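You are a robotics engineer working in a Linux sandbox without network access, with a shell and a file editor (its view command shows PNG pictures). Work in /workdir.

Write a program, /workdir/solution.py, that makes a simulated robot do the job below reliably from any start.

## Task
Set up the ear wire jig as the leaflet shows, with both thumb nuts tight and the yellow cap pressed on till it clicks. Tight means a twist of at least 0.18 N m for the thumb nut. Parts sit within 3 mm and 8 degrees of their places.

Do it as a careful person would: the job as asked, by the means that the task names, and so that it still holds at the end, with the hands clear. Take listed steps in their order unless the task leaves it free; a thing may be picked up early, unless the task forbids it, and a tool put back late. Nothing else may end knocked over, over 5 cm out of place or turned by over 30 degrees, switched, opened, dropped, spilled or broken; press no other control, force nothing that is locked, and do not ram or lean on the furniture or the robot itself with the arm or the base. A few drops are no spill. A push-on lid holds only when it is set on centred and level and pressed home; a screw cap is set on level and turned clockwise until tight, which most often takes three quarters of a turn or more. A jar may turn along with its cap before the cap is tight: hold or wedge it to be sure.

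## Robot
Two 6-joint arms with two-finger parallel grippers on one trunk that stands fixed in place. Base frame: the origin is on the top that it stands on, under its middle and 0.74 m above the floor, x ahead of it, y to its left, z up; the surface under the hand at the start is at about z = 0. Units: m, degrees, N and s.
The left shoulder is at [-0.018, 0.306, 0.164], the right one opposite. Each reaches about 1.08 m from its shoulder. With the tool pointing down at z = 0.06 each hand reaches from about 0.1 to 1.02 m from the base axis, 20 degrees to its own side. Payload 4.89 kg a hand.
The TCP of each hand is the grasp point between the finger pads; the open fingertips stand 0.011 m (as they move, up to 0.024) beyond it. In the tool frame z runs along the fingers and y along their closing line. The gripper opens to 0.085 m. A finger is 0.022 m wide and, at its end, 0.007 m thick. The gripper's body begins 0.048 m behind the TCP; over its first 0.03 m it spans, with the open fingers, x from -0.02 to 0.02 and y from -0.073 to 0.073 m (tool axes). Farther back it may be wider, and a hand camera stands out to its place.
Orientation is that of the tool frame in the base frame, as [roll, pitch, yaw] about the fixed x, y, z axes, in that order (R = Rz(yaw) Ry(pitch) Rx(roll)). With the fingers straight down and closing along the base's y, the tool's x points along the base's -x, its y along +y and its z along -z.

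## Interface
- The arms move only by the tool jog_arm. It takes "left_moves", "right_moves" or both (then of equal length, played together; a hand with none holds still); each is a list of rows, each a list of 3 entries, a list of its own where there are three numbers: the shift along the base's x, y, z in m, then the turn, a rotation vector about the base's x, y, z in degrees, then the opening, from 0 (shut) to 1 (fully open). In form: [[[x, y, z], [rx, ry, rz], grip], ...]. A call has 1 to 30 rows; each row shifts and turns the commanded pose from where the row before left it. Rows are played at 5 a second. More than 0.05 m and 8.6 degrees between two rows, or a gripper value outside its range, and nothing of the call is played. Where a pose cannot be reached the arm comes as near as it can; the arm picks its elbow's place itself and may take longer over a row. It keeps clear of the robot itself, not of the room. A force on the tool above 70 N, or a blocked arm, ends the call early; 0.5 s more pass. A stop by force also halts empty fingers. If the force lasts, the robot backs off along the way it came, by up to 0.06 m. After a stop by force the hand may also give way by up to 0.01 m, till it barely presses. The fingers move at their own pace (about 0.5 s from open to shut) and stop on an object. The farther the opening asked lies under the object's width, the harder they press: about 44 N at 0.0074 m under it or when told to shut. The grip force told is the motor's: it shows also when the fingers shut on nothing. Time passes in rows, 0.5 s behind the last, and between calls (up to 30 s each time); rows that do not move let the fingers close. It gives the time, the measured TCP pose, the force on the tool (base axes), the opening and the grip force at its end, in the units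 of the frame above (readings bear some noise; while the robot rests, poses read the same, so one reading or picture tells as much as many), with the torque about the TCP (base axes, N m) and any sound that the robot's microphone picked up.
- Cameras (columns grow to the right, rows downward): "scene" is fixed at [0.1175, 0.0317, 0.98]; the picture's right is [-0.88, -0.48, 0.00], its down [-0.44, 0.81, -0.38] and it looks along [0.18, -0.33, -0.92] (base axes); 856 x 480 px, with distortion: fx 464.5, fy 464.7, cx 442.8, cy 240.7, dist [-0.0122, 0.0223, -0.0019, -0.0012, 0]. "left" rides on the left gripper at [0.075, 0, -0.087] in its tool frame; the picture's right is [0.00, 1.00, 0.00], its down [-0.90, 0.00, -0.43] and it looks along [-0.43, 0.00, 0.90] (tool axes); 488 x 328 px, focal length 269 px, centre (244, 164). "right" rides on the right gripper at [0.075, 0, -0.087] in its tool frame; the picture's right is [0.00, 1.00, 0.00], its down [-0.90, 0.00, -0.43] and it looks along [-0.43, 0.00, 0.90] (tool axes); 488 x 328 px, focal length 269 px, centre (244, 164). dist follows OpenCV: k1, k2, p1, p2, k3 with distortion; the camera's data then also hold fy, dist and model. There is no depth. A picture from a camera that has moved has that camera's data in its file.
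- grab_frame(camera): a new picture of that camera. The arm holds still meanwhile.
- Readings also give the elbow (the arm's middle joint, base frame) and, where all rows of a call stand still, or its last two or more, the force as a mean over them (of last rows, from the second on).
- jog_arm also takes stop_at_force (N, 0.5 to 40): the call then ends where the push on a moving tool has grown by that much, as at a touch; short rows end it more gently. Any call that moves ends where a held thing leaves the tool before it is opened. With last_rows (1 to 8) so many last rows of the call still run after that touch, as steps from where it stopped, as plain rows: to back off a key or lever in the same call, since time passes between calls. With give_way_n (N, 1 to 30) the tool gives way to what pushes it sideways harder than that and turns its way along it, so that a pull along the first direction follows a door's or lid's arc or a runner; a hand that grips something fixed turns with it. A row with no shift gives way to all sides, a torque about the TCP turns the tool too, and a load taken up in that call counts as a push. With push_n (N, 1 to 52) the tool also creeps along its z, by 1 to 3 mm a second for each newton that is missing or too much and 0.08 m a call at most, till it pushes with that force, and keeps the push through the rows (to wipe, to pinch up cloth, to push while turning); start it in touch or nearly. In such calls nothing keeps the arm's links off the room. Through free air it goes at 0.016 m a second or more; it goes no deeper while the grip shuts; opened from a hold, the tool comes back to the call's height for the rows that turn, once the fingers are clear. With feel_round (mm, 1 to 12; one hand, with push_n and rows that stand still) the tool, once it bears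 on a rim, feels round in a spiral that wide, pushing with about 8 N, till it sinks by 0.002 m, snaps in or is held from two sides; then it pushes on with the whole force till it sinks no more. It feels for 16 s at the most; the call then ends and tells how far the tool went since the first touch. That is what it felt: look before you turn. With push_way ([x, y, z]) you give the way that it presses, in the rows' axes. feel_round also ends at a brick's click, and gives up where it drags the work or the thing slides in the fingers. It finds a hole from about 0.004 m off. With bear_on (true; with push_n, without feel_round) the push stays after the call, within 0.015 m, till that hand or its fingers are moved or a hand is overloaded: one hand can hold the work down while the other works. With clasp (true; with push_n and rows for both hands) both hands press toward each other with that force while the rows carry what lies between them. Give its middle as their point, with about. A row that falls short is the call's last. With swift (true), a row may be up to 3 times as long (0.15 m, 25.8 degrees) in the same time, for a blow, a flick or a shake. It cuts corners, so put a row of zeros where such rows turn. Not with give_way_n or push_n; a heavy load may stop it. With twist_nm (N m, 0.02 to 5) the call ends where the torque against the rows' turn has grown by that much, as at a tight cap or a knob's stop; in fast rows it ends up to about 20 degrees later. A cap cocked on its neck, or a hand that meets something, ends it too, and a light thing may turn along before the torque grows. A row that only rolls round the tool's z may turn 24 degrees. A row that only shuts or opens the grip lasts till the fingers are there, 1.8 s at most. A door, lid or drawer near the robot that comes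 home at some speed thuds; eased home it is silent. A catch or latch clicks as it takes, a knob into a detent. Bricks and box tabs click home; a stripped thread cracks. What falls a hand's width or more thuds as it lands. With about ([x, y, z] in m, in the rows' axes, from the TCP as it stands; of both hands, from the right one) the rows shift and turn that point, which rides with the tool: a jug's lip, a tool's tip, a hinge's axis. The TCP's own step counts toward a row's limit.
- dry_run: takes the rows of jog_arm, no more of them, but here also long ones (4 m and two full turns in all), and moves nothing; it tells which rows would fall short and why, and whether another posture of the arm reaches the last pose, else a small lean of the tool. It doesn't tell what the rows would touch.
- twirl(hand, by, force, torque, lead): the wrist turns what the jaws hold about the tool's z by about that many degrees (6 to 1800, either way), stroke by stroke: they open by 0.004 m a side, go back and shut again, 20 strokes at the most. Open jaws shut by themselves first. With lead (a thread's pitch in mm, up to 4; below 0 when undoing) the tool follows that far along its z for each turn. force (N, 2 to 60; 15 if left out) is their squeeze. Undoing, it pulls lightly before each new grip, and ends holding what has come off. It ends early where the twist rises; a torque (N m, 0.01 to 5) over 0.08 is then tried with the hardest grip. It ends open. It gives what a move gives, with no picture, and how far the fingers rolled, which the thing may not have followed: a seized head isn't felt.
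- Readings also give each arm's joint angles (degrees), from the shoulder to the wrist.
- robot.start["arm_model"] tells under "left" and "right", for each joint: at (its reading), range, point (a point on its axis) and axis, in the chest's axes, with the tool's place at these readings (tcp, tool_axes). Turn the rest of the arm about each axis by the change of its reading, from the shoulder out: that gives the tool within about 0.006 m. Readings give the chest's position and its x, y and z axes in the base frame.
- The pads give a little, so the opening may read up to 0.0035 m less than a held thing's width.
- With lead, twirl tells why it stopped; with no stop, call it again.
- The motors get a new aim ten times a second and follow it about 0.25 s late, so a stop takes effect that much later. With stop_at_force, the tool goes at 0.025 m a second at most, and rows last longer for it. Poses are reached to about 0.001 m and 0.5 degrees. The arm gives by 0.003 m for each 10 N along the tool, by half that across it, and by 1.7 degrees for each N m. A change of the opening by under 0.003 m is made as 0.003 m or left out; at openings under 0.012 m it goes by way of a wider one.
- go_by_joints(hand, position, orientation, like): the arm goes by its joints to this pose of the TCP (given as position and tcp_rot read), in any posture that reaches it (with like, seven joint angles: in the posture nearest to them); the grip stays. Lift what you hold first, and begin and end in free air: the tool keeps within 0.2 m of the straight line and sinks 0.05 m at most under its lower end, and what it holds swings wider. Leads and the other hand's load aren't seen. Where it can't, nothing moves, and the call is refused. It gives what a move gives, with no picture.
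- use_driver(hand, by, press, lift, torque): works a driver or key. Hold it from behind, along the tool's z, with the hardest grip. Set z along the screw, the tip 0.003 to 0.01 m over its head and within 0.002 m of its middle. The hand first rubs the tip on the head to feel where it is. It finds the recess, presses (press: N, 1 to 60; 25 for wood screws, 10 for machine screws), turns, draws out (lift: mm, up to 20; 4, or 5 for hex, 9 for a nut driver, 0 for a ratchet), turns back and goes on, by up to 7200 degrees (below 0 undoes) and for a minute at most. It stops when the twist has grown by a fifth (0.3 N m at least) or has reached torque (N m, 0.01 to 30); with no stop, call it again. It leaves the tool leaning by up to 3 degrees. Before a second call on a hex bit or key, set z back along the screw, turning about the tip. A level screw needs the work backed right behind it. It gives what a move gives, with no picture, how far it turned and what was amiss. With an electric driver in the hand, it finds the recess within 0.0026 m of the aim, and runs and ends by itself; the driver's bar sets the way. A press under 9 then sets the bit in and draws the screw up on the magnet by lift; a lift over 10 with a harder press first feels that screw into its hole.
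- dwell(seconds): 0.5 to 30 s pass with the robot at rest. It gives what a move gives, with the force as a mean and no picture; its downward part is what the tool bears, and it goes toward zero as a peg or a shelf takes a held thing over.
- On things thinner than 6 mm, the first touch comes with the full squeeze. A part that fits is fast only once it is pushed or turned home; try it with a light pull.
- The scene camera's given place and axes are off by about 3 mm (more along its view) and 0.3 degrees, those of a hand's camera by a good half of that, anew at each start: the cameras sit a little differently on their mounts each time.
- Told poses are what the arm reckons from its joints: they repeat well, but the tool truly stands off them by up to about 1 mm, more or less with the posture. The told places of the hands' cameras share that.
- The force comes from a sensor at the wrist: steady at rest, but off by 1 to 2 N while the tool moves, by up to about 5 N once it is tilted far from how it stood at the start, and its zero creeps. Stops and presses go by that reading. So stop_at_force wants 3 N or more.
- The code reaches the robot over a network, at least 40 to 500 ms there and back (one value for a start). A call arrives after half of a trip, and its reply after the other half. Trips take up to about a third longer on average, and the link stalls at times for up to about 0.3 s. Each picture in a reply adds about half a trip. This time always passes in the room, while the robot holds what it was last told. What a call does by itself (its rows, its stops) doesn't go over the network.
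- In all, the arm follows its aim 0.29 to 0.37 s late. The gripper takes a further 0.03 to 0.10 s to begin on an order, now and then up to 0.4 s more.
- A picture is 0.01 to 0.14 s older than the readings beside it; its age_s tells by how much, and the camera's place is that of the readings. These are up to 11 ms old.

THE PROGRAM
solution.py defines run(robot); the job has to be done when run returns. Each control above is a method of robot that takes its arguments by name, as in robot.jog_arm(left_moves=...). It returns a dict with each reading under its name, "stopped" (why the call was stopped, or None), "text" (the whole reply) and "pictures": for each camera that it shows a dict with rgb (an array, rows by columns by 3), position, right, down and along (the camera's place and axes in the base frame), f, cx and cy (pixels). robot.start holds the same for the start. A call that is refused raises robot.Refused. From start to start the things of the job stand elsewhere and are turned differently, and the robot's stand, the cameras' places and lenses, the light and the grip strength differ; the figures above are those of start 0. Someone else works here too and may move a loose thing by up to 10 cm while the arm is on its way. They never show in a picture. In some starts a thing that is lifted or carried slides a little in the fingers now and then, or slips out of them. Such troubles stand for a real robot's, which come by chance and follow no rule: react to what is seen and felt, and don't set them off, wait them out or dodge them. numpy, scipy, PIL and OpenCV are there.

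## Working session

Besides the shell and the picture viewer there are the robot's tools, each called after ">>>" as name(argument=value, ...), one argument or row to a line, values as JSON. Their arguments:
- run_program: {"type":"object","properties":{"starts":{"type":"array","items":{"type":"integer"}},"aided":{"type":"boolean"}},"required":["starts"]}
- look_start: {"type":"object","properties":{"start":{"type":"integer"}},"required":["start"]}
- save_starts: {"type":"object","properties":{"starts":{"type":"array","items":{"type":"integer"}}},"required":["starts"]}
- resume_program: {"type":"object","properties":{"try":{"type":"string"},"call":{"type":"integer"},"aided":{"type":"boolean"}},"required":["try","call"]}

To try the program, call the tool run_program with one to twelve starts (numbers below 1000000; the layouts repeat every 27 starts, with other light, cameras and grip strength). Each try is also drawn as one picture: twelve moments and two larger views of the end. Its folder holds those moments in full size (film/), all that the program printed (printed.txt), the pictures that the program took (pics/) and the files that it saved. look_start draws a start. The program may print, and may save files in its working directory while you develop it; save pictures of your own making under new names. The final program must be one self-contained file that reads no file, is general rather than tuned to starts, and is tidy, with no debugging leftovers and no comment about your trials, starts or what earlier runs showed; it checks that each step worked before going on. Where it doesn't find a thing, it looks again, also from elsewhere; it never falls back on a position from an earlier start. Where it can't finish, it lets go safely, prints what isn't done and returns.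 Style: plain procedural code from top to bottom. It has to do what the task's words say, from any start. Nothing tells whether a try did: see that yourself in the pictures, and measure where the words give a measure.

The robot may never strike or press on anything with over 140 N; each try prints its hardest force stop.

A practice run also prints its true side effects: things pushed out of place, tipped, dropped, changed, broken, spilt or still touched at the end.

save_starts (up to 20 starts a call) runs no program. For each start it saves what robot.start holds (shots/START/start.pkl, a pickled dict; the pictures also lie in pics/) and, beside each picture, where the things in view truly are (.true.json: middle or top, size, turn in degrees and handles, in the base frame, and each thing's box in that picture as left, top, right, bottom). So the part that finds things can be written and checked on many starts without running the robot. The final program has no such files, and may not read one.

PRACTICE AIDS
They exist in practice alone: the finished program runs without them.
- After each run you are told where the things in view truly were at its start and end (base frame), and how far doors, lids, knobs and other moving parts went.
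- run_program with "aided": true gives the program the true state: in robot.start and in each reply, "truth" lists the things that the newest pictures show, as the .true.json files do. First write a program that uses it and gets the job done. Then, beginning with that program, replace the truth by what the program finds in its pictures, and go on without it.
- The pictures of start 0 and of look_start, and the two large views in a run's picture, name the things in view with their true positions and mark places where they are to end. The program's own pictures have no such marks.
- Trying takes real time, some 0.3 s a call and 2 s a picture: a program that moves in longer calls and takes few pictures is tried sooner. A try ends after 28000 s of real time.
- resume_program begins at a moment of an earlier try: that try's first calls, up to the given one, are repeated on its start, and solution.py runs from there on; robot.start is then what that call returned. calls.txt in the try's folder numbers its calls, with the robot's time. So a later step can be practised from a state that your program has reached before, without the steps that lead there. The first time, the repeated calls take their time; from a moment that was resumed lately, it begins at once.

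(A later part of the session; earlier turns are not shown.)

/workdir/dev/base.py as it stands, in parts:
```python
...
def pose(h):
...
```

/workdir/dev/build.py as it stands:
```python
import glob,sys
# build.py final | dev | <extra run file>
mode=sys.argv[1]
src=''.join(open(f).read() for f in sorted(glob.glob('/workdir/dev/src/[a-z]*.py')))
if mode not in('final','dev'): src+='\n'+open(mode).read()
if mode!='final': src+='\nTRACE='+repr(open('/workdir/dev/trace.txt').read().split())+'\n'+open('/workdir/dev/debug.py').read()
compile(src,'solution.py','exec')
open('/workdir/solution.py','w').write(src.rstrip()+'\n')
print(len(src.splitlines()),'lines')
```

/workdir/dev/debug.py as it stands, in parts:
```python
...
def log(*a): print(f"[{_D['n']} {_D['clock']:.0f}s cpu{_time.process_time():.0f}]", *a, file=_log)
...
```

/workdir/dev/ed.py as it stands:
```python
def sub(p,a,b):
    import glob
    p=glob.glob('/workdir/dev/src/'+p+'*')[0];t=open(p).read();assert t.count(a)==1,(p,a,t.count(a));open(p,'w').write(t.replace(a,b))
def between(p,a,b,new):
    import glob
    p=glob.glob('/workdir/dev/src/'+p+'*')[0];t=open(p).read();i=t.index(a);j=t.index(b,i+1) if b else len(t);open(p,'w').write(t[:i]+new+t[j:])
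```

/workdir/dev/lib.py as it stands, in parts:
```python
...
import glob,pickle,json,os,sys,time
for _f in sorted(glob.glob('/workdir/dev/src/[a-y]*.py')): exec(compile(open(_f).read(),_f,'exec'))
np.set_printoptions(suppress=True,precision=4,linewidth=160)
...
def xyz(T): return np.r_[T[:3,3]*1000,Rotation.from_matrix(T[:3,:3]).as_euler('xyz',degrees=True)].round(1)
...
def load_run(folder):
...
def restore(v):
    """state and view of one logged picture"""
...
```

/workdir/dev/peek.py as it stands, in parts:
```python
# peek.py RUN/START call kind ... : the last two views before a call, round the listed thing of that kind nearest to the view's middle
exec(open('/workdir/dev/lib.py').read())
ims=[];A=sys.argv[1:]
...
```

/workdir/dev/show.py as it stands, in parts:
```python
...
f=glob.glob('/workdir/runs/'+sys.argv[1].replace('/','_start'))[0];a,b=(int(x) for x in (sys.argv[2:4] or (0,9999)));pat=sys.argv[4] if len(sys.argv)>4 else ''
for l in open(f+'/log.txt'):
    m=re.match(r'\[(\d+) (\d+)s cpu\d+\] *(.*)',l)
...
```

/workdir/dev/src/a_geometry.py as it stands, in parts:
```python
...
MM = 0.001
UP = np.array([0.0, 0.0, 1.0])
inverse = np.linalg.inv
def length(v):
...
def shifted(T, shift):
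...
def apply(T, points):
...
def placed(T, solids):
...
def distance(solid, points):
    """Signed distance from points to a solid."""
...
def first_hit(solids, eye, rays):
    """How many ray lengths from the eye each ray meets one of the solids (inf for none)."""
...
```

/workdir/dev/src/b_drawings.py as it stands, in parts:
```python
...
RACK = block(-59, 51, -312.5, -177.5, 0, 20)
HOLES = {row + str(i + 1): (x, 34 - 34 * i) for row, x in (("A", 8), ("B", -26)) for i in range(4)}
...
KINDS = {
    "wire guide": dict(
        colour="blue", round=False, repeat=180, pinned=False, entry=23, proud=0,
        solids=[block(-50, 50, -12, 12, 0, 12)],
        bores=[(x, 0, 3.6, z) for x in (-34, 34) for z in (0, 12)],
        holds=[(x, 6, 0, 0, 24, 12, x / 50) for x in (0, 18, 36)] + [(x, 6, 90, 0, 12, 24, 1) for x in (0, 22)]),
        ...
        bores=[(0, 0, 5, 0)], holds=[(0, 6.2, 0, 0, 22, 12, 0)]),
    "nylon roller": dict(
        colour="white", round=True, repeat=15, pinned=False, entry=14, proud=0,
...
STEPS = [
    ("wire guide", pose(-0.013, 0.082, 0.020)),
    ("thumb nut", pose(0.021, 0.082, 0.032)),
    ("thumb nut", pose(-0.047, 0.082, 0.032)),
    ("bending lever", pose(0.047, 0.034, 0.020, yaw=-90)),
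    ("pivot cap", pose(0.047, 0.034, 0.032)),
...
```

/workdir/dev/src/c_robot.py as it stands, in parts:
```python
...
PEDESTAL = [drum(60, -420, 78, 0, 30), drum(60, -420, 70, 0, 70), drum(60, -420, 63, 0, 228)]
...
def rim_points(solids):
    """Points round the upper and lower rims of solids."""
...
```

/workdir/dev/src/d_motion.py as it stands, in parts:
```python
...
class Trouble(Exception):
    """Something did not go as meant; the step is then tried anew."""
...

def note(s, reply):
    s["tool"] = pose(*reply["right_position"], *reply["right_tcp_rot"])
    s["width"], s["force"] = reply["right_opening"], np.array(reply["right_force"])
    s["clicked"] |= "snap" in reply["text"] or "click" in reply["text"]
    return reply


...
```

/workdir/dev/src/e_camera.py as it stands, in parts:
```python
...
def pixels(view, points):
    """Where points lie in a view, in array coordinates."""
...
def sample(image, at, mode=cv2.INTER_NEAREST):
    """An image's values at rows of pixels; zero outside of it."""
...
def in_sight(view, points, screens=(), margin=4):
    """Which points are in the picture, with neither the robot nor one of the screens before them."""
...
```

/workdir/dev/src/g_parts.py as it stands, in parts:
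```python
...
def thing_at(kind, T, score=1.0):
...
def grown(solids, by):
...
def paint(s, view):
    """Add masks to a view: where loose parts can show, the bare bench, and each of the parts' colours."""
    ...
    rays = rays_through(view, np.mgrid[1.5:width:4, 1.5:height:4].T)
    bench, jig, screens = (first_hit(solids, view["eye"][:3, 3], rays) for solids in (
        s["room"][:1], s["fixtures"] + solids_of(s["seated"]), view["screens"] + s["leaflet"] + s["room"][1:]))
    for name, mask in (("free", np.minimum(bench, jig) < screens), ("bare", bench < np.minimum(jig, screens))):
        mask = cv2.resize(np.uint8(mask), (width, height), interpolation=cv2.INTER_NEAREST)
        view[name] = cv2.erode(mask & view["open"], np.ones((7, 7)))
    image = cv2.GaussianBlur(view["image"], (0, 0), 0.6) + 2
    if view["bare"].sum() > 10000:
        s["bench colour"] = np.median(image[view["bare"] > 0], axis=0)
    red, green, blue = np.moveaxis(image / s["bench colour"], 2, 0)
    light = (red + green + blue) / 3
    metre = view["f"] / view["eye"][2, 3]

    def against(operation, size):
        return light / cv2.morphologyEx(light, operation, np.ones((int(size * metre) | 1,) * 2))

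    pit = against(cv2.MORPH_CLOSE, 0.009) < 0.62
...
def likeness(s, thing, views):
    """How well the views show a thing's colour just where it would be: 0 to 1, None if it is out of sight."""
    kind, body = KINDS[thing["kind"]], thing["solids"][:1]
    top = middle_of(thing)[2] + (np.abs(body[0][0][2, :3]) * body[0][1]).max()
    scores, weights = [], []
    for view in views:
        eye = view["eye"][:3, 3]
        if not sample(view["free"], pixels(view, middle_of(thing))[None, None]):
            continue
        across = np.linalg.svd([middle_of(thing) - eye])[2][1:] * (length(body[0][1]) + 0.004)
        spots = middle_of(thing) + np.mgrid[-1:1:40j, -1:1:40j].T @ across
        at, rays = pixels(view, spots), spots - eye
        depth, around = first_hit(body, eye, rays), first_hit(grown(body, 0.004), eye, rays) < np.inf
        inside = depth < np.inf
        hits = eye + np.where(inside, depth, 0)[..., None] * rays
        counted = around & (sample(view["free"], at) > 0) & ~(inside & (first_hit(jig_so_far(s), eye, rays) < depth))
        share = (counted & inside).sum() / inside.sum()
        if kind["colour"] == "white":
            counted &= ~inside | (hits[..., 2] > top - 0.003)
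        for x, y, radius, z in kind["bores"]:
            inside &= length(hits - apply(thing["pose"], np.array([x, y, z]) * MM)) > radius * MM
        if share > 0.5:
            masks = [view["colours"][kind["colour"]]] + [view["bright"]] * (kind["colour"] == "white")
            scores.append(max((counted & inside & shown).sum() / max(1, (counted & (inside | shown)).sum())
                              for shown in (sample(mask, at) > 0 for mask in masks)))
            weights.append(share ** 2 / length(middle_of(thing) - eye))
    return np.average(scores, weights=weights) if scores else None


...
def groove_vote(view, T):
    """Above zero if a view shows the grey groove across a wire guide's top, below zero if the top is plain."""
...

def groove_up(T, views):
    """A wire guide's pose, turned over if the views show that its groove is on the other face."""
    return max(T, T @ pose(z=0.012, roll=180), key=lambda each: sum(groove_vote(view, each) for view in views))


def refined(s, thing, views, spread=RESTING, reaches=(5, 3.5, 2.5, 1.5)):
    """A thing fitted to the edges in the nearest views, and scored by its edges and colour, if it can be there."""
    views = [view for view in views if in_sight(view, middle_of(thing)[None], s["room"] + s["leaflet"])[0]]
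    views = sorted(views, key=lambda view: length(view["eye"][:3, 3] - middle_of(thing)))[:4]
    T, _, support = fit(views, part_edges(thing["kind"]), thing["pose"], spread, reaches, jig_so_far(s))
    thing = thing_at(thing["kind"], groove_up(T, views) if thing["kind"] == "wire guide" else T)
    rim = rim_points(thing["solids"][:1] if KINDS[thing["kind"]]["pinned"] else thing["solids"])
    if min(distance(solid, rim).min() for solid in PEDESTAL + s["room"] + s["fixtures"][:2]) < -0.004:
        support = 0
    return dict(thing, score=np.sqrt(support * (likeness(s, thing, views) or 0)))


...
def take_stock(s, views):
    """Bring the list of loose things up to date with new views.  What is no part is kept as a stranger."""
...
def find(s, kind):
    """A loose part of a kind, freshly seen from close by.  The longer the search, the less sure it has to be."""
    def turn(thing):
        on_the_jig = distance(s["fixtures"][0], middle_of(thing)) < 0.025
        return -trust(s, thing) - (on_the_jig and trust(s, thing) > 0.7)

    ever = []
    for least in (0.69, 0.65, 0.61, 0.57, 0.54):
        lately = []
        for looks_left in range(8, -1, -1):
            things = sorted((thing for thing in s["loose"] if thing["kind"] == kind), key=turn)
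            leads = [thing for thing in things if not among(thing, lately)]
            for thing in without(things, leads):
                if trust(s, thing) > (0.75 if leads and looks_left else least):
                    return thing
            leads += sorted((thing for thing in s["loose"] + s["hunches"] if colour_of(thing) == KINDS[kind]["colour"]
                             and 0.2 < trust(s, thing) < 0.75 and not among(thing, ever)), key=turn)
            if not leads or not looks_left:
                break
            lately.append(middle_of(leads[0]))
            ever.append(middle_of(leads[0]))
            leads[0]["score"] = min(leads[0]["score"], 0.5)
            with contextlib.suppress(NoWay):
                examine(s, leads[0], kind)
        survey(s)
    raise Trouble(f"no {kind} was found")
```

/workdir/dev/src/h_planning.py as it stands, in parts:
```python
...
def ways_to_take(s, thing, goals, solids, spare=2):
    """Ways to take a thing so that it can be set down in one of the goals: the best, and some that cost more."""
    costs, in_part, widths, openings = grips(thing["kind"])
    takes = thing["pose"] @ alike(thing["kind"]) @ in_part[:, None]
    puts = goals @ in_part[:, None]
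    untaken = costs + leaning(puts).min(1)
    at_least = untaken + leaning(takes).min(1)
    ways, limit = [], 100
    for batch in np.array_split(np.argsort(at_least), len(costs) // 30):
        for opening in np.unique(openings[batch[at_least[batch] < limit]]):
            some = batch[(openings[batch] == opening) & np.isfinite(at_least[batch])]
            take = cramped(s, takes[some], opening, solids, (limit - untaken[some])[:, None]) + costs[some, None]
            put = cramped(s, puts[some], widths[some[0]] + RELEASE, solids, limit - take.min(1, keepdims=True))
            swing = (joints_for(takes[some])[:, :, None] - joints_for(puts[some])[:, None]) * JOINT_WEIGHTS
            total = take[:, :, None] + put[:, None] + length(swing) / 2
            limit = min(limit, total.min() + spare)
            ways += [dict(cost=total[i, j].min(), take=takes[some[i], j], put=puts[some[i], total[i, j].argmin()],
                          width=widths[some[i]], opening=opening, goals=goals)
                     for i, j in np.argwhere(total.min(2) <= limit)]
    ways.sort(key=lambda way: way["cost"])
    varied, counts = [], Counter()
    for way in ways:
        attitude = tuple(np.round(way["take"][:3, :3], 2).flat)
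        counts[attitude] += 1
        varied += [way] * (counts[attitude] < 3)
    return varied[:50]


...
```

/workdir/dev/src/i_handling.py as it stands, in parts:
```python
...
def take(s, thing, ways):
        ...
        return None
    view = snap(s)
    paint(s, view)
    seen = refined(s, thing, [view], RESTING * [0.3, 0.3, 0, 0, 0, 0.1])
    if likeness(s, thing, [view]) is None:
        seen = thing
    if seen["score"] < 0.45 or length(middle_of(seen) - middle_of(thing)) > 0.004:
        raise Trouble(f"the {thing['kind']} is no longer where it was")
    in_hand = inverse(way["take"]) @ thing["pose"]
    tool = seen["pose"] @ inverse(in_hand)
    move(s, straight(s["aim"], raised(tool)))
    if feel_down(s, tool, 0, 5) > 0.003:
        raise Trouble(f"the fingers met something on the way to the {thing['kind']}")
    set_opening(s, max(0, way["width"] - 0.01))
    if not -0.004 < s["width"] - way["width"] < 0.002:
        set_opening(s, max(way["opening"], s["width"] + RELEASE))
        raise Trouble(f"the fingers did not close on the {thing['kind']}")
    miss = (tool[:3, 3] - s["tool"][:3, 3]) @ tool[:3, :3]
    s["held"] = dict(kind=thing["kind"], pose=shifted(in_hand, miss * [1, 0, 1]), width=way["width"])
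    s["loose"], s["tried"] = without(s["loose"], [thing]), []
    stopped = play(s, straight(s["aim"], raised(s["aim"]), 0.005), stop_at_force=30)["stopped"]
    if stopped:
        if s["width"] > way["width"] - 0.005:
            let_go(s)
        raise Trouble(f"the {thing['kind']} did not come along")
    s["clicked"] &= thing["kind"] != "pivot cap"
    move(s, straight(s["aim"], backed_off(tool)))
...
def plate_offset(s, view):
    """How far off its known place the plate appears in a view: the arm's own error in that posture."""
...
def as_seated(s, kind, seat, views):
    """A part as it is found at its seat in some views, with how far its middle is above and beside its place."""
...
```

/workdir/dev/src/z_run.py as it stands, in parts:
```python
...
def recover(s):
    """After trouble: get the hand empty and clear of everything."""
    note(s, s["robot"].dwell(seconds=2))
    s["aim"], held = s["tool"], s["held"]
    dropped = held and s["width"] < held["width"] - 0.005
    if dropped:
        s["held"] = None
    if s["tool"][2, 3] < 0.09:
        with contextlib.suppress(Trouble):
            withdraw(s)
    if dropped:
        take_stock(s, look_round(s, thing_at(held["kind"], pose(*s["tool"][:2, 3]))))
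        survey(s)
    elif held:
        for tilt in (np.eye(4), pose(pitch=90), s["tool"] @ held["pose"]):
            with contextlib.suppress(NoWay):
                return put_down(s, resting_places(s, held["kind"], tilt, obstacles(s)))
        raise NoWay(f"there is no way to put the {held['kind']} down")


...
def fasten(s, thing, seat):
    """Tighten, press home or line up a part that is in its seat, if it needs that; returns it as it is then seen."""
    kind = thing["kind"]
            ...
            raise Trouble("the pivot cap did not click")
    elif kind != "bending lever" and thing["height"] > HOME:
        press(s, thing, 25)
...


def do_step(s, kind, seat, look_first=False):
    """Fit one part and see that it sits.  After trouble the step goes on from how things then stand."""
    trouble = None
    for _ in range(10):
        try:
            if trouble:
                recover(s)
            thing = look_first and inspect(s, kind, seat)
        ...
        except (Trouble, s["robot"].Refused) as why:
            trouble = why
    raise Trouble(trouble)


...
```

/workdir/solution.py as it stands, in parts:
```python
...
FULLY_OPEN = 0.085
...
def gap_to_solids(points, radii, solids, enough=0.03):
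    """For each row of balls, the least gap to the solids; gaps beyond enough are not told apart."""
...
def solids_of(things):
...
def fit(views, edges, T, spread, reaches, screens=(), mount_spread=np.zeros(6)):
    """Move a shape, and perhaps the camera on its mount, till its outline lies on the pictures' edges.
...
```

View /tmp/a.png

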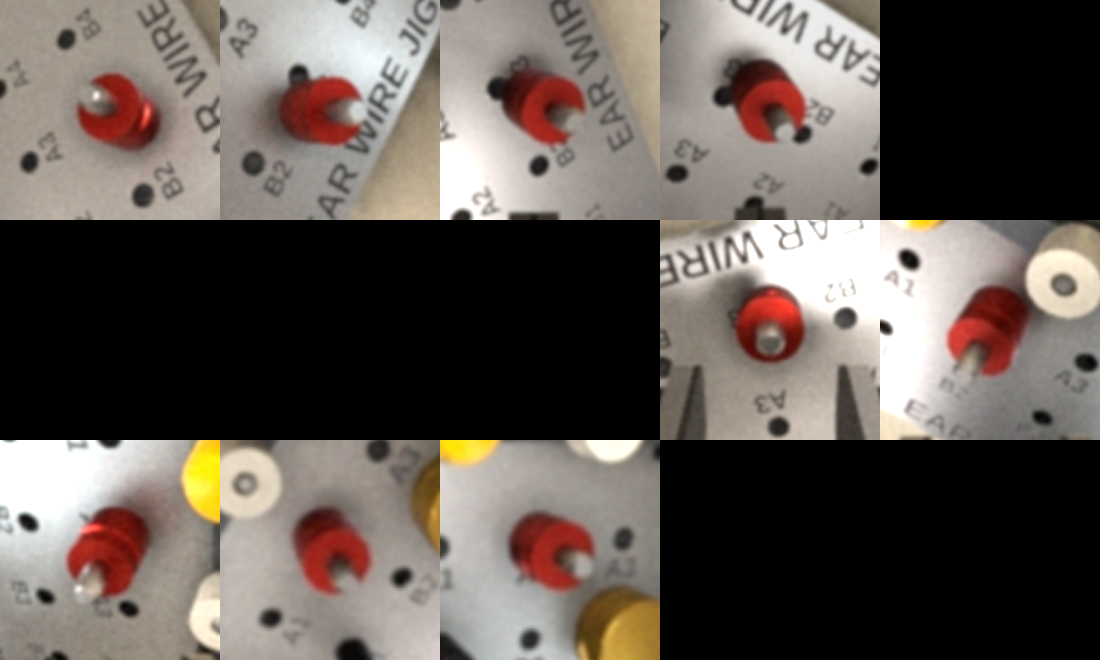

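```bash
cd /workdir && export OMP_NUM_THREADS=1 && cp -r dev/src /tmp/src_before_fix && cp -r dev/src dev/src_024 && cat > /tmp/e.py <<'E'
exec(open('dev/ed.py').read())
sub('g_','''        for x, y, radius, z in kind["bores"]:
            inside &=''','''        if kind["pinned"]:
            inside &= first_hit(thing["solids"][1:], eye, rays) > depth
        for x, y, radius, z in kind["bores"]:
            inside &=''')
sub('g_','''def refined(s, thing''','''def can_be_there(s, thing):
    """Whether a thing is clear of all that is fixed.  Only a pin may be sunk, in the rack or a hole of the plate."""
    tip = apply(inverse(s["jig"]), thing["pose"][:3, 3])
    at_a_hole = distance(RACK, tip) < 0 or length(np.array([*HOLES.values()]) * MM - tip[:2]).min() < 0.004
    rim = rim_points(thing["solids"][:1] if KINDS[thing["kind"]]["pinned"] and at_a_hole else thing["solids"])
    return min(distance(solid, rim).min() for solid in PEDESTAL + s["room"] + s["fixtures"][:2]) > -0.004


def refined(s, thing''')
sub('g_','''    rim = rim_points(thing["solids"][:1] if KINDS[thing["kind"]]["pinned"] else thing["solids"])
    if min(distance(solid, rim).min() for solid in PEDESTAL + s["room"] + s["fixtures"][:2]) < -0.004:
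        support = 0
    return dict(thing, score=np.sqrt(support * (likeness(s, thing, views) or 0)))
''','''    return dict(thing, score=np.sqrt(can_be_there(s, thing) * support * (likeness(s, thing, views) or 0)))
''')
E
python /tmp/e.py; cat > dev/t_invert.py <<'E'
exec(open('dev/lib.py').read())
import re,ast
for folder in sorted(sum((glob.glob('runs/'+a) for a in sys.argv[1:]),[])):
    L={v['n']:v for v in load_run(folder)}
    for l in open(folder+'/log.txt'):
        m=re.match(r"\[(\d+) .*?\] as_seated (\[.*\])  -> (.*)",l)
        if not m: continue
        kind,seat,vs=ast.literal_eval(m[2]); old=ast.literal_eval(m[3])
        if kind in('wire guide','bending lever','nylon roller') or old['score']<0.45: continue
        views=[]
        for n in vs:
            s,w=restore(L[int(n[4:])]); views.append(w)
        seat=pose(*np.array(seat[:3])*MM,*seat[3:])
        s['seated']=[t for t in s['seated'] if length(t['pose'][:3,3]-seat[:3,3])>0.003]
        s['bench colour']=None
        for n in sorted(L):
            if n>=views[0]['n'] : break
            last=n
        for n in [n for n in sorted(L,reverse=True) if n<views[0]['n']]:
            s2,w=restore(L[n])
            try: paint(s2,w); s['bench colour']=s2['bench colour']; break
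            except KeyError: pass
        for w in views: paint(s,w)
        views=[dict(view, eye=shifted(view["eye"], -plate_offset(s, view))) for view in views]
        spread = [0.0005, 0.0005, 0.003, 0.03, 0.03, 0.03]
        z=rim_points(KINDS[kind]['solids'][:1] if KINDS[kind]['pinned'] else KINDS[kind]['solids'])[:,2]
        r=[max((refined(s,thing_at(kind,shifted(T,up*UP)),views,spread) for up in np.arange(0,0.016,0.003)),key=score_of) for T in (seat,seat@pose(z=z.min()+z.max(),roll=180))]
        print(folder[5:],m[1],kind.replace(' ','_'),len(vs),round(old['score'],2),round(r[0]['score'],2),round(r[1]['score'],2),round(old['height']*1000,1),flush=True)
E
(timeout 550 python dev/t_invert.py '024*' > /tmp/inv1.txt 2>&1 &) ; timeout 550 python dev/t_invert.py '021*' > /tmp/inv2.txt 2>&1; sleep 5; wc -l /tmp/inv?.txt; tail -3 /tmp/inv1.txt
```

```text
  85 /tmp/inv1.txt
 101 /tmp/inv2.txt
 186 total
024_start168 1913 stop_peg 2 0.78 0.78 0.63 1.0
024_start168 1913 stop_peg 2 0.77 0.77 0.56 0.4
024_start168 1913 stop_peg 2 0.75 0.75 0.59 0.4
```

```bash
cd /workdir && sleep 40; cat /tmp/inv?.txt | awk '{print $6-$7, $0}' | sort -g | head -24; echo; cat /tmp/inv?.txt | awk '{d=$6-$7; n[$3]++; s[$3]+=d; if(!($3 in m)||d<m[$3])m[$3]=d} END{for(k in n)print k,n[k],s[k]/n[k],m[k]}'; echo; grep -h nut /tmp/inv?.txt | awk '{print $8}' | sort -g | tr '\n' ' '; cat dev/t_drops.py
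```

```text
-0.02 024_start168 1913 small_former 2 0.73 0.72 0.74 0.9
0                 ~^^^^^^^^^^^^
0     s,w=restore(L[int(n[4:])]); views.append(w)
0   File "/workdir/dev/t_invert.py", line 12, in <module>
0 024_start168 1663 small_former 2 0.75 0.75 0.75 0.7
0 KeyError: 195
0 Traceback (most recent call last):
0.04 021_start111 562 pivot_cap 2 0.89 0.89 0.85 1.6
0.04 024_start173 430 pivot_cap 2 0.81 0.81 0.77 0.0
0.04 024_start173 940 pivot_cap 2 0.75 0.75 0.71 -1.3
0.05 024_start163 1242 pivot_cap 2 0.89 0.89 0.84 2.4
0.06 021_start149 506 pivot_cap 2 0.77 0.78 0.72 -1.0
0.06 024_start163 525 pivot_cap 2 0.8 0.79 0.73 -1.0
0.06 024_start166 1490 pivot_cap 2 0.88 0.88 0.82 -1.1
0.06 024_start173 446 pivot_cap 2 0.75 0.75 0.69 -1.1
0.07 021_start103 575 pivot_cap 2 0.85 0.85 0.78 -0.9
0.07 021_start111 282 pivot_cap 2 0.81 0.81 0.74 0.2
0.07 024_start168 1913 pivot_cap 2 0.74 0.75 0.68 -1.2
0.07 024_start169 1089 pivot_cap 2 0.76 0.75 0.68 -1.3
0.08 021_start110 659 pivot_cap 2 0.79 0.79 0.71 -1.7
0.08 024_start167 1182 pivot_cap 2 0.86 0.87 0.79 -1.0
0.08 024_start168 1907 thumb_nut 2 0.68 0.69 0.61 -0.6
0.09 021_start110 557 large_former 2 0.78 0.78 0.69 0.3
0.09 021_start151 547 pivot_cap 2 0.8 0.8 0.71 -1.4

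 3 0 0
line 1 0 0
recent 1 0 0
large_former 24 0.120833 0.09
stop_peg 73 0.22589 0.15
pivot_cap 38 0.107895 0.04
thumb_nut 78 0.131154 0.08
small_former 24 0.160417 -0.02

-1.0 -1.0 -0.8 -0.8 -0.7 -0.7 -0.7 -0.7 -0.7 -0.6 -0.6 -0.6 -0.6 -0.6 -0.6 -0.6 -0.6 -0.6 -0.5 -0.5 -0.5 -0.5 -0.5 -0.5 -0.5 -0.5 -0.5 -0.5 -0.4 -0.4 -0.4 -0.4 -0.4 -0.4 -0.4 -0.4 -0.3 -0.3 -0.3 -0.3 -0.3 -0.3 -0.3 -0.2 -0.2 -0.2 -0.1 -0.1 -0.1 -0.1 -0.0 3.9 4.8 4.9 4.9 5.1 5.1 5.2 5.2 5.3 5.3 5.3 5.3 5.4 5.5 5.5 5.5 5.5 5.6 5.6 5.6 5.7 5.7 5.7 5.7 5.8 5.8 5.9 # identification of dropped parts: far views then two close views
exec(open('/workdir/dev/lib.py').read())
from multiprocessing import Pool
D=pickle.load(open('/workdir/dev/drops.pkl','rb'))
def centre(t):
    r=rim_points(KINDS[t['kind']]['solids']); return apply(t['pose'],(r.min(0)+r.max(0))/2)
def one(i):
    d=D[i];V=[restore(v) for v in d['views']];s=V[0][0];views=[w for _,w in V];c=np.array(d['true']['centre']);t0=time.process_time()
    s['sought']=d['kind']
    out=f"{i} {d['kind'].split()[-1] if 'former' not in d['kind'] else d['kind'][:5]} tilt {d['true']['tilt']}:"
    for vs in (views[:2],views[2:4]):
        near=sorted([t for t in s['loose']+s['hunches'] if KINDS[t['kind']]['colour']==KINDS[d['kind']]['colour'] and length(middle_of(t)-c)<(.1 if 'lever' in d['kind'] else .03)],key=lambda t:-t['score'])
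        if vs[0] is views[2] and near:
            global look_round
            def look_round(s,thing,lean=28,views=(),A=views):
                vs=A[2:4+len(views)]
                for v in vs: paint(s,v)
                return vs
            examine(s,near[0],d['kind']); out+=' ex'
        else: take_stock(s,vs)
        near=sorted([t for t in s['loose'] if length(centre(t)-c)<.02],key=lambda t:length(centre(t)-c))[:1]
        out+=' |'+''.join(f" {'' if t['kind']==d['kind'] else t['kind']} {t['score']:.2f} {length(centre(t)-c)*1000:.1f}mm {angle_between(t['pose'][:3,2],UP):.0f}" for t in near)
    good=near and near[0]['kind']==d['kind'] and near[0]['score']>.68 and length(centre(near[0])-c)<.0025 and min(abs(angle_between(near[0]['pose'][:3,2],UP)-x) for x in [d['true']['tilt']]+[180-d['true']['tilt']]*(d['kind']=='nylon roller'))<7
    return out+f' {time.process_time()-t0:.0f}s',good,[crop(v,c,.035 if KINDS[d['kind']]['round'] else .1,170,near*(k==1)) for k,v in enumerate(views[2:4])]
ids=[int(x) for x in sys.argv[1:]] or range(len(D))
R=Pool(2).map(one,ids,1);ims=[]
for i,(o,g,im) in zip(ids,R):
    if not g or sys.argv[1:]:
        print(o); cv2.putText(im[0],str(i),(2,14),0,.5,(255,255,0));ims+=im
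print(sum(bool(g) for _,g,_ in R),'good of',len(R))
if ims: save('/tmp/a.png',grid(ims,8))
```

```bash
cd /workdir && export OMP_NUM_THREADS=1 && python - <<'E'
t=open('dev/t_invert.py').read()
t=t.replace("        views=[]\n","        if not KINDS[kind]['pinned'] or any(int(n[4:]) not in L for n in vs): continue\n        views=[]\n")
i=t.index("        r=[max(")
t=t[:i]+'''        th=refined(s,thing_at(kind,seat),views,spread)
        T=th['pose']@pose(z=z.min()+z.max(),roll=180)
        head,pin=placed(T,KINDS[kind]['solids']);out=[]
        for view in views:
            eye=view['eye'][:3,3]
            spots=apply(T,np.linspace(0,0.0135,12)[:,None]*UP)
            ok=np.isfinite(first_hit(grown([head],-0.001),eye,spots-eye))&in_sight(view,spots)
            out.append(round(float(sample(view['colours'][KINDS[kind]['colour']],pixels(view,spots)[None])[0][ok].mean()),2) if ok.any() else -1)
        print(round(np.mean([o for o in out if o>=0] or [2]),2),folder[5:],m[1],kind.replace(' ','_'),out,flush=True)
'''
open('dev/t_pinvote.py','w').write(t)
E
(timeout 550 python dev/t_pinvote.py '024*' '023*' > /tmp/inv1.txt 2>&1 &) ; timeout 550 python dev/t_pinvote.py '021*' '016*' > /tmp/inv2.txt 2>&1; sleep 20; wc -l /tmp/inv?.txt; sort -g /tmp/inv?.txt | head -20
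```

```text
  133 /tmp/inv1.txt
  141 /tmp/inv2.txt
  274 total
0.0 024_start168 1663 small_former [0.0, 0.0]
0.0 024_start168 1913 small_former [0.0, 0.0]
0.5 021_start149 506 large_former [1.0, 0.0]
0.5 021_start151 547 large_former [1.0, 0.0]
0.5 023_start164 850 stop_peg [1.0, 0.0]
0.5 024_start167 1182 large_former [1.0, 0.0]
0.75 021_start103 513 stop_peg [1.0, 0.5]
0.75 023_start164 812 stop_peg [0.5, 1.0]
0.75 023_start172 915 large_former [0.5, 1.0]
0.96 021_start110 659 small_former [1.0, 0.92]
1.0 016_start100 441 small_former [1.0, 1.0]
1.0 016_start100 516 large_former [1.0, 1.0]
1.0 016_start100 548 stop_peg [1.0, 1.0]
1.0 016_start100 672 stop_peg [1.0, 1.0]
1.0 016_start100 710 stop_peg [1.0, 1.0]
1.0 016_start101 322 small_former [1.0, 1.0]
1.0 016_start101 354 large_former [1.0, 1.0]
1.0 016_start101 385 stop_peg [1.0, 1.0]
1.0 016_start101 416 stop_peg [1.0, 1.0]
1.0 016_start101 448 stop_peg [1.0, 1.0]
```

```bash
cd /workdir && export OMP_NUM_THREADS=1 && cat > /tmp/e.py <<'E'
exec(open('dev/ed.py').read())
between('g_','def groove_up','def can_be_there','''def pin_vote(view, T, kind):
    """Above zero if a view shows a part's colour hidden where its pin would stand before its head."""
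    eye, spots = view["eye"][:3, 3], apply(T, np.linspace(0, 0.0135, 12)[:, None] * UP)
    depth = first_hit(grown(placed(T, KINDS[kind]["solids"][:1]), -MM), eye, spots - eye)
    free, shown = (sample(mask, pixels(view, spots)[None])[0]
                   for mask in (view["free"], view["colours"][KINDS[kind]["colour"]]))
    return (free * (0.2 - shown))[(depth > 1) & (depth < np.inf)].sum()


def right_way_round(kind, T, views):
    """A part's pose, turned over if several views show that its groove or its pin is on the other side."""
    if len(views) > 1 and kind == "wire guide":
        return max(T, T @ pose(z=0.012, roll=180), key=lambda each: sum(groove_vote(view, each) for view in views))
    if len(views) > 1 and KINDS[kind]["pinned"]:
        over = T @ pose(z=2 * KINDS[kind]["solids"][0][0][2, 3], roll=180)
        votes = np.array([pin_vote(view, over, kind) for view in views])
        if (votes > 0).sum() > 1 and votes.sum() > max(0, sum(pin_vote(view, T, kind) for view in views)):
            return over
    return T


''')
sub('g_','''groove_up(T, views) if thing["kind"] == "wire guide" else T)''','''right_way_round(thing["kind"], T, views))''')
# 2: the held pose is the planned grip
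sub('h_','''                          width=widths[some[i]], opening=opening, goals=goals)''','''                          grip=in_part[some[i]], width=widths[some[i]], opening=opening, goals=goals)''')
sub('i_','''    in_hand = inverse(way["take"]) @ thing["pose"]
    tool = seen["pose"] @ inverse(in_hand)
''','''    tool = seen["pose"] @ inverse(thing["pose"]) @ way["take"]
''')
sub('i_','''pose=shifted(in_hand, miss * [1, 0, 1])''','''pose=shifted(inverse(way["grip"]), miss * [1, 0, 1])''')
sub('z_','''(np.eye(4), pose(pitch=90), s["tool"] @ held["pose"])''','''(pose(), pose(pitch=90), pose(pitch=-90), s["tool"] @ held["pose"])''')
# 3: effort
sub('d_','''def note(s, reply)''','''class Lost(Trouble):
    """A part was not found in a thorough search."""


def note(s, reply)''')
sub('g_','''raise Trouble(f"no {kind} was found")''','''raise Lost(f"no {kind} was found")''')
sub('z_','''    trouble = None
    for _ in range(10):
        try:
            if trouble:
''','''    troubles = []
    while len(troubles) < 10 and sum(isinstance(trouble, Lost) for trouble in troubles) < 2:
        try:
            if troubles:
''')
sub('z_','''            trouble = why
    raise Trouble(trouble)''','''            troubles.append(why)
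    raise Trouble(troubles[-1])''')
E
python /tmp/e.py; python dev/build.py dev; python dev/names.py; timeout 570 python dev/t_drops.py
```

```text
1866 lines
unused ['run', 'xyz'] long [308, 1149, 1503, 1792]Traceback (most recent call last):
  File "/workdir/dev/t_drops.py", line 4, in <module>
    D=pickle.load(open('/workdir/dev/drops.pkl','rb'))
                  ~~~~^^^^^^^^^^^^^^^^^^^^^^^^^^^^^^^
FileNotFoundError: [Errno 2] No such file or directory: '/workdir/dev/drops.pkl'
```

```bash
cd /workdir && export OMP_NUM_THREADS=1 && cat dev/mkdrops.py; ls runs/020* | head -30; df -h /workdir | tail -1; du -sh runs dev
```

```text
exec(open('/workdir/dev/lib.py').read())
import re
D=[]
for f in sorted(glob.glob('/workdir/runs/020_*')):
    L={v['n']:v for v in load_run(f)}
    for l in open(f+'/log.txt'):
        m=re.search(r'DROP (\S+) (\[.*?\]) (\[.*\])',l)
        if m:
            kind=m[1].replace('_',' ');ns=eval(m[2]);c=np.array(eval(m[3]))
            tr=[t for t in true_things(L[ns[-1]]['truth']) if t['name']==kind and length(t['centre']-c)<.05]
            if not tr: print('lost',f[-3:],kind); continue
            t=min(tr,key=lambda t:length(t['centre']-c))
            D.append(dict(run=f[-3:],kind=kind,true=t,views=[L[n] for n in ns],moved=length(t['centre']-c)))
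pickle.dump(D,open('/workdir/dev/drops.pkl','wb'))
for k in KINDS: print(k,[(i,d['true']['tilt'],int(d['true']['foot_top_z'][0]*1000))+(('moved',) if d['moved']>.002 else ()) for i,d in enumerate(D) if d['kind']==k])
for run,kind,c,tilt in ((124,'nylon roller',(0.312,-0.284,0.027),0),(124,'stop peg',(0.278,-0.245,0.037),0),(124,'pivot cap',(0.298,-0.239,0.028),0),(124,'small former',(0.291,-0.415,0.011),90),(129,'small former',(0.372,-0.387,0.031),90),(129,'thumb nut',(0.311,-0.465,0.028),0),(129,'pivot cap',(0.302,-0.514,0.030),90)):
    f=f'/workdir/runs/020_start{run}';L={v['n']:v for v in load_run(f)}
    m=[re.search(r'DROP (\S+) (\[.*?\]) (\[.*\])',l) for l in open(f+'/log.txt') if 'DROP '+kind.replace(' ','_') in l][-1]
    D.append(dict(run=run,kind=kind,true=dict(centre=c,tilt=tilt),views=[L[n] for n in eval(m[2])]))
pickle.dump(D,open('/workdir/dev/drops.pkl','wb'))
runs/020_start122:
calls.txt
film.png
log.txt
printed.txt
solution.py
views.pkl

runs/020_start124:
calls.txt
film.png
log.txt
printed.txt
solution.py
views.pkl

runs/020_start125:
calls.txt
film.png
log.txt
printed.txt
solution.py
views.pkl

runs/020_start126:
calls.txt
film.png
log.txt
printed.txt
solution.py
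/dev/vda        252G  5.4G   76G   7% /
3.8G	runs
6.0M	dev
```

```bash
cd /workdir && export OMP_NUM_THREADS=1 && sed -i 's#/workdir/dev/drops.pkl#/tmp/drops.pkl#' dev/mkdrops.py dev/t_drops.py && python dev/mkdrops.py >/dev/null && timeout 560 python dev/t_drops.py
```

```text
0 lever tilt 0: |  0.72 0.4mm 0 ex |  0.68 0.7mm 0 22s
2 small tilt 90: |  0.56 12.1mm 0 ex |  0.56 12.1mm 0 23s
11 lever tilt 8: |  0.69 1.1mm 0 ex |  0.73 0.8mm 0 27s
17 cap tilt 161: | ex |  0.67 1.8mm 158 20s
22 cap tilt 0: | bending lever 0.66 9.6mm 0 | bending lever 0.66 9.6mm 0 5s
23 peg tilt 90: |  0.82 1.2mm 90 ex |  0.62 0.9mm 90 28s
25 roller tilt 90: | ex | 23s
28 nut tilt 0: | | 13s
45 small tilt 90: | | 6s
46 small tilt 90: | | 6s
48 cap tilt 90: |  0.69 0.6mm 90 ex |  0.63 1.7mm 90 18s
38 good of 49
```

```bash
cd /workdir && export OMP_NUM_THREADS=1 && sed 's#/workdir/dev/src/#/workdir/dev/src_024/#' dev/lib.py > /tmp/lib_old.py && sed 's#/workdir/dev/lib.py#/tmp/lib_old.py#; s#/tmp/a.png#/tmp/b.png#' dev/t_drops.py > /tmp/t_drops_old.py && timeout 560 python /tmp/t_drops_old.py
```

```text
0 lever tilt 0: |  0.72 0.4mm 0 ex |  0.68 0.7mm 0 22s
2 small tilt 90: |  0.56 12.1mm 0 ex |  0.56 12.1mm 0 23s
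7 large tilt 90: | pivot cap 0.64 10.6mm 90 ex |  0.68 0.7mm 90 19s
11 lever tilt 8: |  0.69 1.1mm 0 ex |  0.73 0.8mm 0 27s
17 cap tilt 161: | ex |  0.67 1.8mm 158 22s
22 cap tilt 0: | bending lever 0.66 9.6mm 0 | bending lever 0.66 9.6mm 0 5s
23 peg tilt 90: |  0.77 7.8mm 0 ex |  0.61 0.9mm 90 30s
25 roller tilt 90: | ex | 25s
28 nut tilt 0: | | 13s
45 small tilt 90: | | 6s
46 small tilt 90: | | 6s
48 cap tilt 90: |  0.69 0.6mm 90 ex |  0.63 1.7mm 90 18s
37 good of 49
```

View /tmp/a.png

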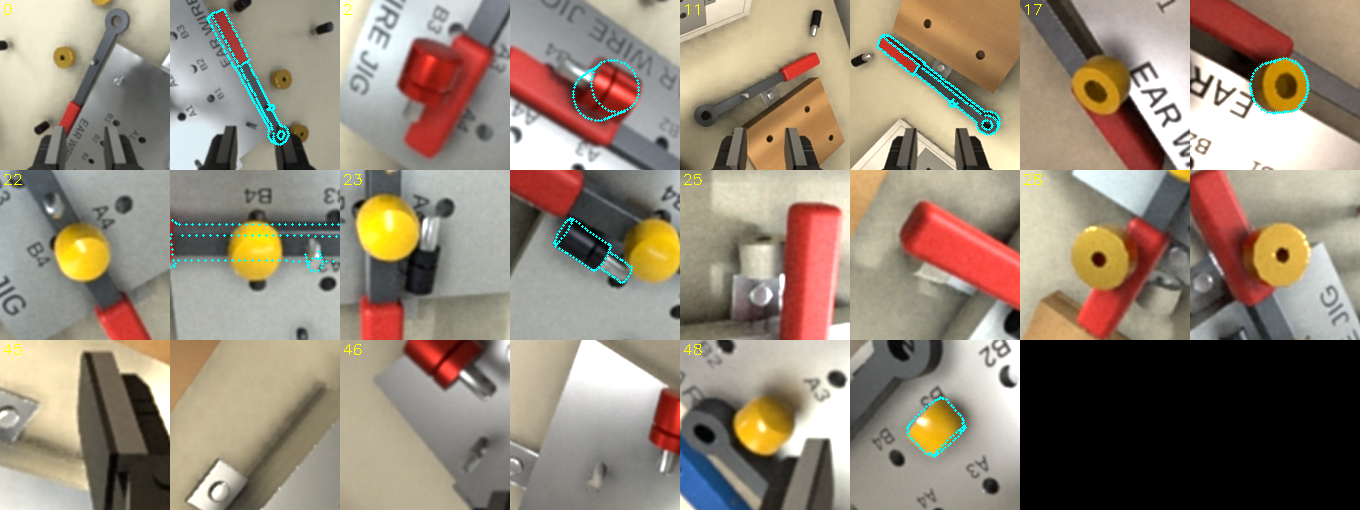

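```bash
cd /workdir && export OMP_NUM_THREADS=1 && cat > /tmp/a.py <<'E'
exec(open('dev/lib.py').read())
L={v['n']:v for v in load_run('runs/024_start168')}
s0,w=restore(L[sorted(L)[9]]); paint(s0,w)
for ns in ((1660,1663),(1886,1889),(1616,1619),(1622,1625)):
    V=[restore(L[n]) for n in ns]; s=V[0][0]; views=[w for _,w in V]; s['bench colour']=s0['bench colour']
    s['seated']=[t for t in s['seated'] if t['kind']!='small former']; s['loose']=[t for t in s['loose'] if t['kind']!='small former']
    take_stock(s,views)
    print(ns,[(xyz(t['pose']),round(t['score'],2)) for t in s['loose'] if t['kind']=='small former'])
    t=as_seated(s,'small former',s['jig']@STEPS[6][1],views); print('   ',xyz(t['pose']),t['score'],t['height'])
E
python /tmp/a.py; python dev/build.py final; awk 'length>120{print FILENAME": "FNR": "$0}' dev/src/*; cat dev/t_survey.py | head -30
```

```text
(1660, 1663) [(array([ 337.8, -280.2,   53. ,  180. ,    0. ,    0. ]), np.float64(0.76))]
    [ 338.2 -280.1   53.4  179.8    0.6    0.1] 0.7775548309455838 0.01731640769193755
(1886, 1889) [(array([ 337.8, -280.1,   52.8,  180. ,    0. ,   -0. ]), np.float64(0.73))]
    [ 338.3 -280.2   53.6 -179.6    1.     0.1] 0.7552521335514465 0.01751866796757724
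(1616, 1619) [(array([ 295.5, -305. ,   52.9,  180. ,    0. ,   -0. ]), np.float64(0.77))]
    [ 340.8 -279.7   51.5 -179.9    2.9    0.1] 0.0 0.015449976333363454
(1622, 1625) [(array([ 295.6, -304.7,   52.8, -180. ,   -0. ,    0. ]), np.float64(0.77)), (array([ 366.5,  215.8,   10.9,    4.1,   90. , -162.4]), np.float64(0.59))]
    [ 338.  -279.6    6.     0.     0.     0.1] 0.0 0.0
1804 lines
dev/src/c_robot.py: 122:     room = gap_to_solids(points, radii, s["room"] + s["leaflet"] + s["fixtures"] + solids_of(s["seated"]), 0.045) - 0.012
dev/src/g_parts.py: 314:             s["strangers"].append(dict(solids=[(pose(x * MM, y * MM, 0.007, yaw=yaw), np.r_[size, 14] * MM / 2, False)]))
dev/src/i_handling.py: 86:     T, _, support = fit([view], plate_edges, s["jig"], [0.001, 0.001, 0.0002, 0, 0, 0], (4, 3, 2, 1.5), grown(screens, 0.001))
dev/src/z_run.py: 161:              barred=[], tried=[], held=None, clicked=False, opening=FULLY_OPEN, mount=np.eye(4), turns=itertools.count())
exec(open('/workdir/dev/lib.py').read())
def centre(t):
    P=part_balls(t['kind'],np.eye(4))[:,:3];return apply(t['pose'],(P.min(0)+P.max(0))/2)
def report(s,T):
    out=[];used=set();lo=1
    for t in T:
        if t['name'] not in KINDS: continue
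        c=[(length(centre(u)-t['centre']),i) for i,u in enumerate(s['loose']) if u['kind']==t['name']]
        d,i=min(c,default=(9,0))
        if d>0.02: out.append(f"MISS {t['name']} {t['centre']} t{t['tilt']}");continue
        u=s['loose'][i];used.add(i);tilt=angle_between(u['pose'][:3,2],UP);lo=min(lo,u['score'])
        if d>0.003 or abs(tilt-t['tilt'])>15 or u['score']<0.65: out.append(f"off {t['name']} {d*1000:.1f} tilt {tilt:.0f}/{t['tilt']} {u['score']:.2f}")
    for i,u in enumerate(s['loose']):
        if i not in used:
            t=min(T,key=lambda t:length(centre(u)-t['centre']))
            out.append(f"FALSE {u['kind']} {u['score']:.2f} "+(t['name'] if length(centre(u)-t['centre'])<0.03 else str(xyz(inverse(s['jig'])@u['pose'])[:3].round())))
    return f'low {lo:.2f} strangers {len(s["strangers"])} '+'; '.join(out)
if __name__=='__main__':
  for k in (map(int,sys.argv[1:]) if sys.argv[1:] else range(27)):
    s,V,T=dataset(DATA[k]);t=time.time();take_stock(s,V[2:15]);print(k,f'{time.time()-t:.0f}s',report(s,T),flush=True)
```

```bash
cd /workdir && export OMP_NUM_THREADS=1 && cat > /tmp/e.py <<'E'
exec(open('dev/ed.py').read())
sub('c_','''    room = gap_to_solids(points, radii, s["room"] + s["leaflet"] + s["fixtures"] + solids_of(s["seated"]), 0.045) - 0.012
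''','''    standing = s["room"] + s["leaflet"] + s["fixtures"] + solids_of(s["seated"])
    room = gap_to_solids(points, radii, standing, 0.045) - 0.012
''')
sub('g_','''            s["strangers"].append(dict(solids=[(pose(x * MM, y * MM, 0.007, yaw=yaw), np.r_[size, 14] * MM / 2, False)]))
''','''            box = pose(x * MM, y * MM, 0.007, yaw=yaw), np.r_[size, 14] * MM / 2, False
            s["strangers"].append(dict(solids=[box]))
''')
sub('i_','''    T, _, support = fit([view], plate_edges, s["jig"], [0.001, 0.001, 0.0002, 0, 0, 0], (4, 3, 2, 1.5), grown(screens, 0.001))
''','''    spread = [0.001, 0.001, 0.0002, 0, 0, 0]
    T, _, support = fit([view], plate_edges, s["jig"], spread, (4, 3, 2, 1.5), grown(screens, 0.001))
''')
sub('z_','''             barred=[], tried=[], held=None, clicked=False, opening=FULLY_OPEN, mount=np.eye(4), turns=itertools.count())''','''             barred=[], tried=[], held=None, clicked=False, opening=FULLY_OPEN, mount=np.eye(4),
             turns=itertools.count())''')
E
python /tmp/e.py; python dev/build.py final; python dev/names.py; echo
(timeout 550 python dev/t_survey.py 0 2 4 6 8 10 12 14 16 18 20 22 24 26 > /tmp/s1.txt 2>&1 &); timeout 550 python dev/t_survey.py 1 3 5 7 9 11 13 15 17 19 21 23 25 > /tmp/s2.txt 2>&1; sleep 20; sort -n /tmp/s?.txt | sed 's/FALSE[^;]*0\.[56][0-9][^;]*;\?//g' | cut -c1-220
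```

```text
1808 lines
unused ['run'] long []

0 10s low 0.69 strangers 5  
1 15s low 0.74 strangers 3 FALSE nylon roller 0.70 stop peg;      
2 9s low 0.75 strangers 1 MISS bending lever [0.136, -0.258, 0.013] t0;    
3 12s low 0.71 strangers 6  
4 11s low 0.74 strangers 2   
5 13s low 0.72 strangers 5 MISS wire guide [0.14, 0.084, 0.006] t0; MISS wire guide [0.126, 0.097, 0.006] t0;    
6 11s low 0.75 strangers 5 MISS thumb nut [0.194, 0.087, 0.008] t0;    
7 9s low 0.72 strangers 3     
8 9s low 0.64 strangers 3 off pivot cap 2.1 tilt 0/0 0.64;      
9 11s low 0.72 strangers 2   FALSE nylon roller 0.71 ladybird eye
10 9s low 0.76 strangers 5  
11 11s low 0.70 strangers 3    
12 11s low 0.74 strangers 3     
13 9s low 0.79 strangers 4     
14 10s low 0.68 strangers 5 
15 10s low 0.74 strangers 2      FALSE nylon roller 0.81 [ 86. 483.  10.]
16 11s low 0.72 strangers 3      
17 12s low 0.76 strangers 4 off pivot cap 3.1 tilt 0/0 0.85;     
18 10s low 0.67 strangers 1       
19 12s low 0.56 strangers 4 off thumb nut 1.1 tilt 0/0 0.56;    
20 12s low 0.66 strangers 5     
21 12s low 0.68 strangers 5   
22 13s low 0.61 strangers 5 off large former 0.3 tilt 0/0 0.61; MISS thumb nut [0.237, -0.287, 0.008] t0; MISS stop peg [0.177, -0.749, 0.007] t90
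23 13s low 0.77 strangers 3      
24 10s low 0.76 strangers 3    
25 14s low 0.75 strangers 3       
26 10s low 0.79 strangers 3 MISS small former [0.162, -0.3, 0.011] t90;    
```

```bash
cd /workdir && export OMP_NUM_THREADS=1 && sed 's#/workdir/dev/lib.py#/tmp/lib_old.py#' dev/t_survey.py > /tmp/t_survey_old.py && python /tmp/t_survey_old.py 2 5 6 22 26 19 | sed 's/FALSE[^;]*0\.[56][0-9][^;]*;\?//g' | cut -c1-220
```

```text
2 9s low 0.74 strangers 1 off large former 13.3 tilt 90/90 0.74; MISS bending lever [0.136, -0.258, 0.013] t0;    
5 14s low 0.72 strangers 5 MISS wire guide [0.14, 0.084, 0.006] t0; MISS wire guide [0.126, 0.097, 0.006] t0;    
6 10s low 0.75 strangers 6 MISS thumb nut [0.194, 0.087, 0.008] t0;   
22 12s low 0.61 strangers 5 off large former 0.3 tilt 0/0 0.61; MISS thumb nut [0.237, -0.287, 0.008] t0; MISS stop peg [0.177, -0.749, 0.007] t90
26 10s low 0.79 strangers 3 MISS small former [0.162, -0.3, 0.011] t90;    
19 11s low 0.56 strangers 4 off thumb nut 1.1 tilt 0/0 0.56;    
```

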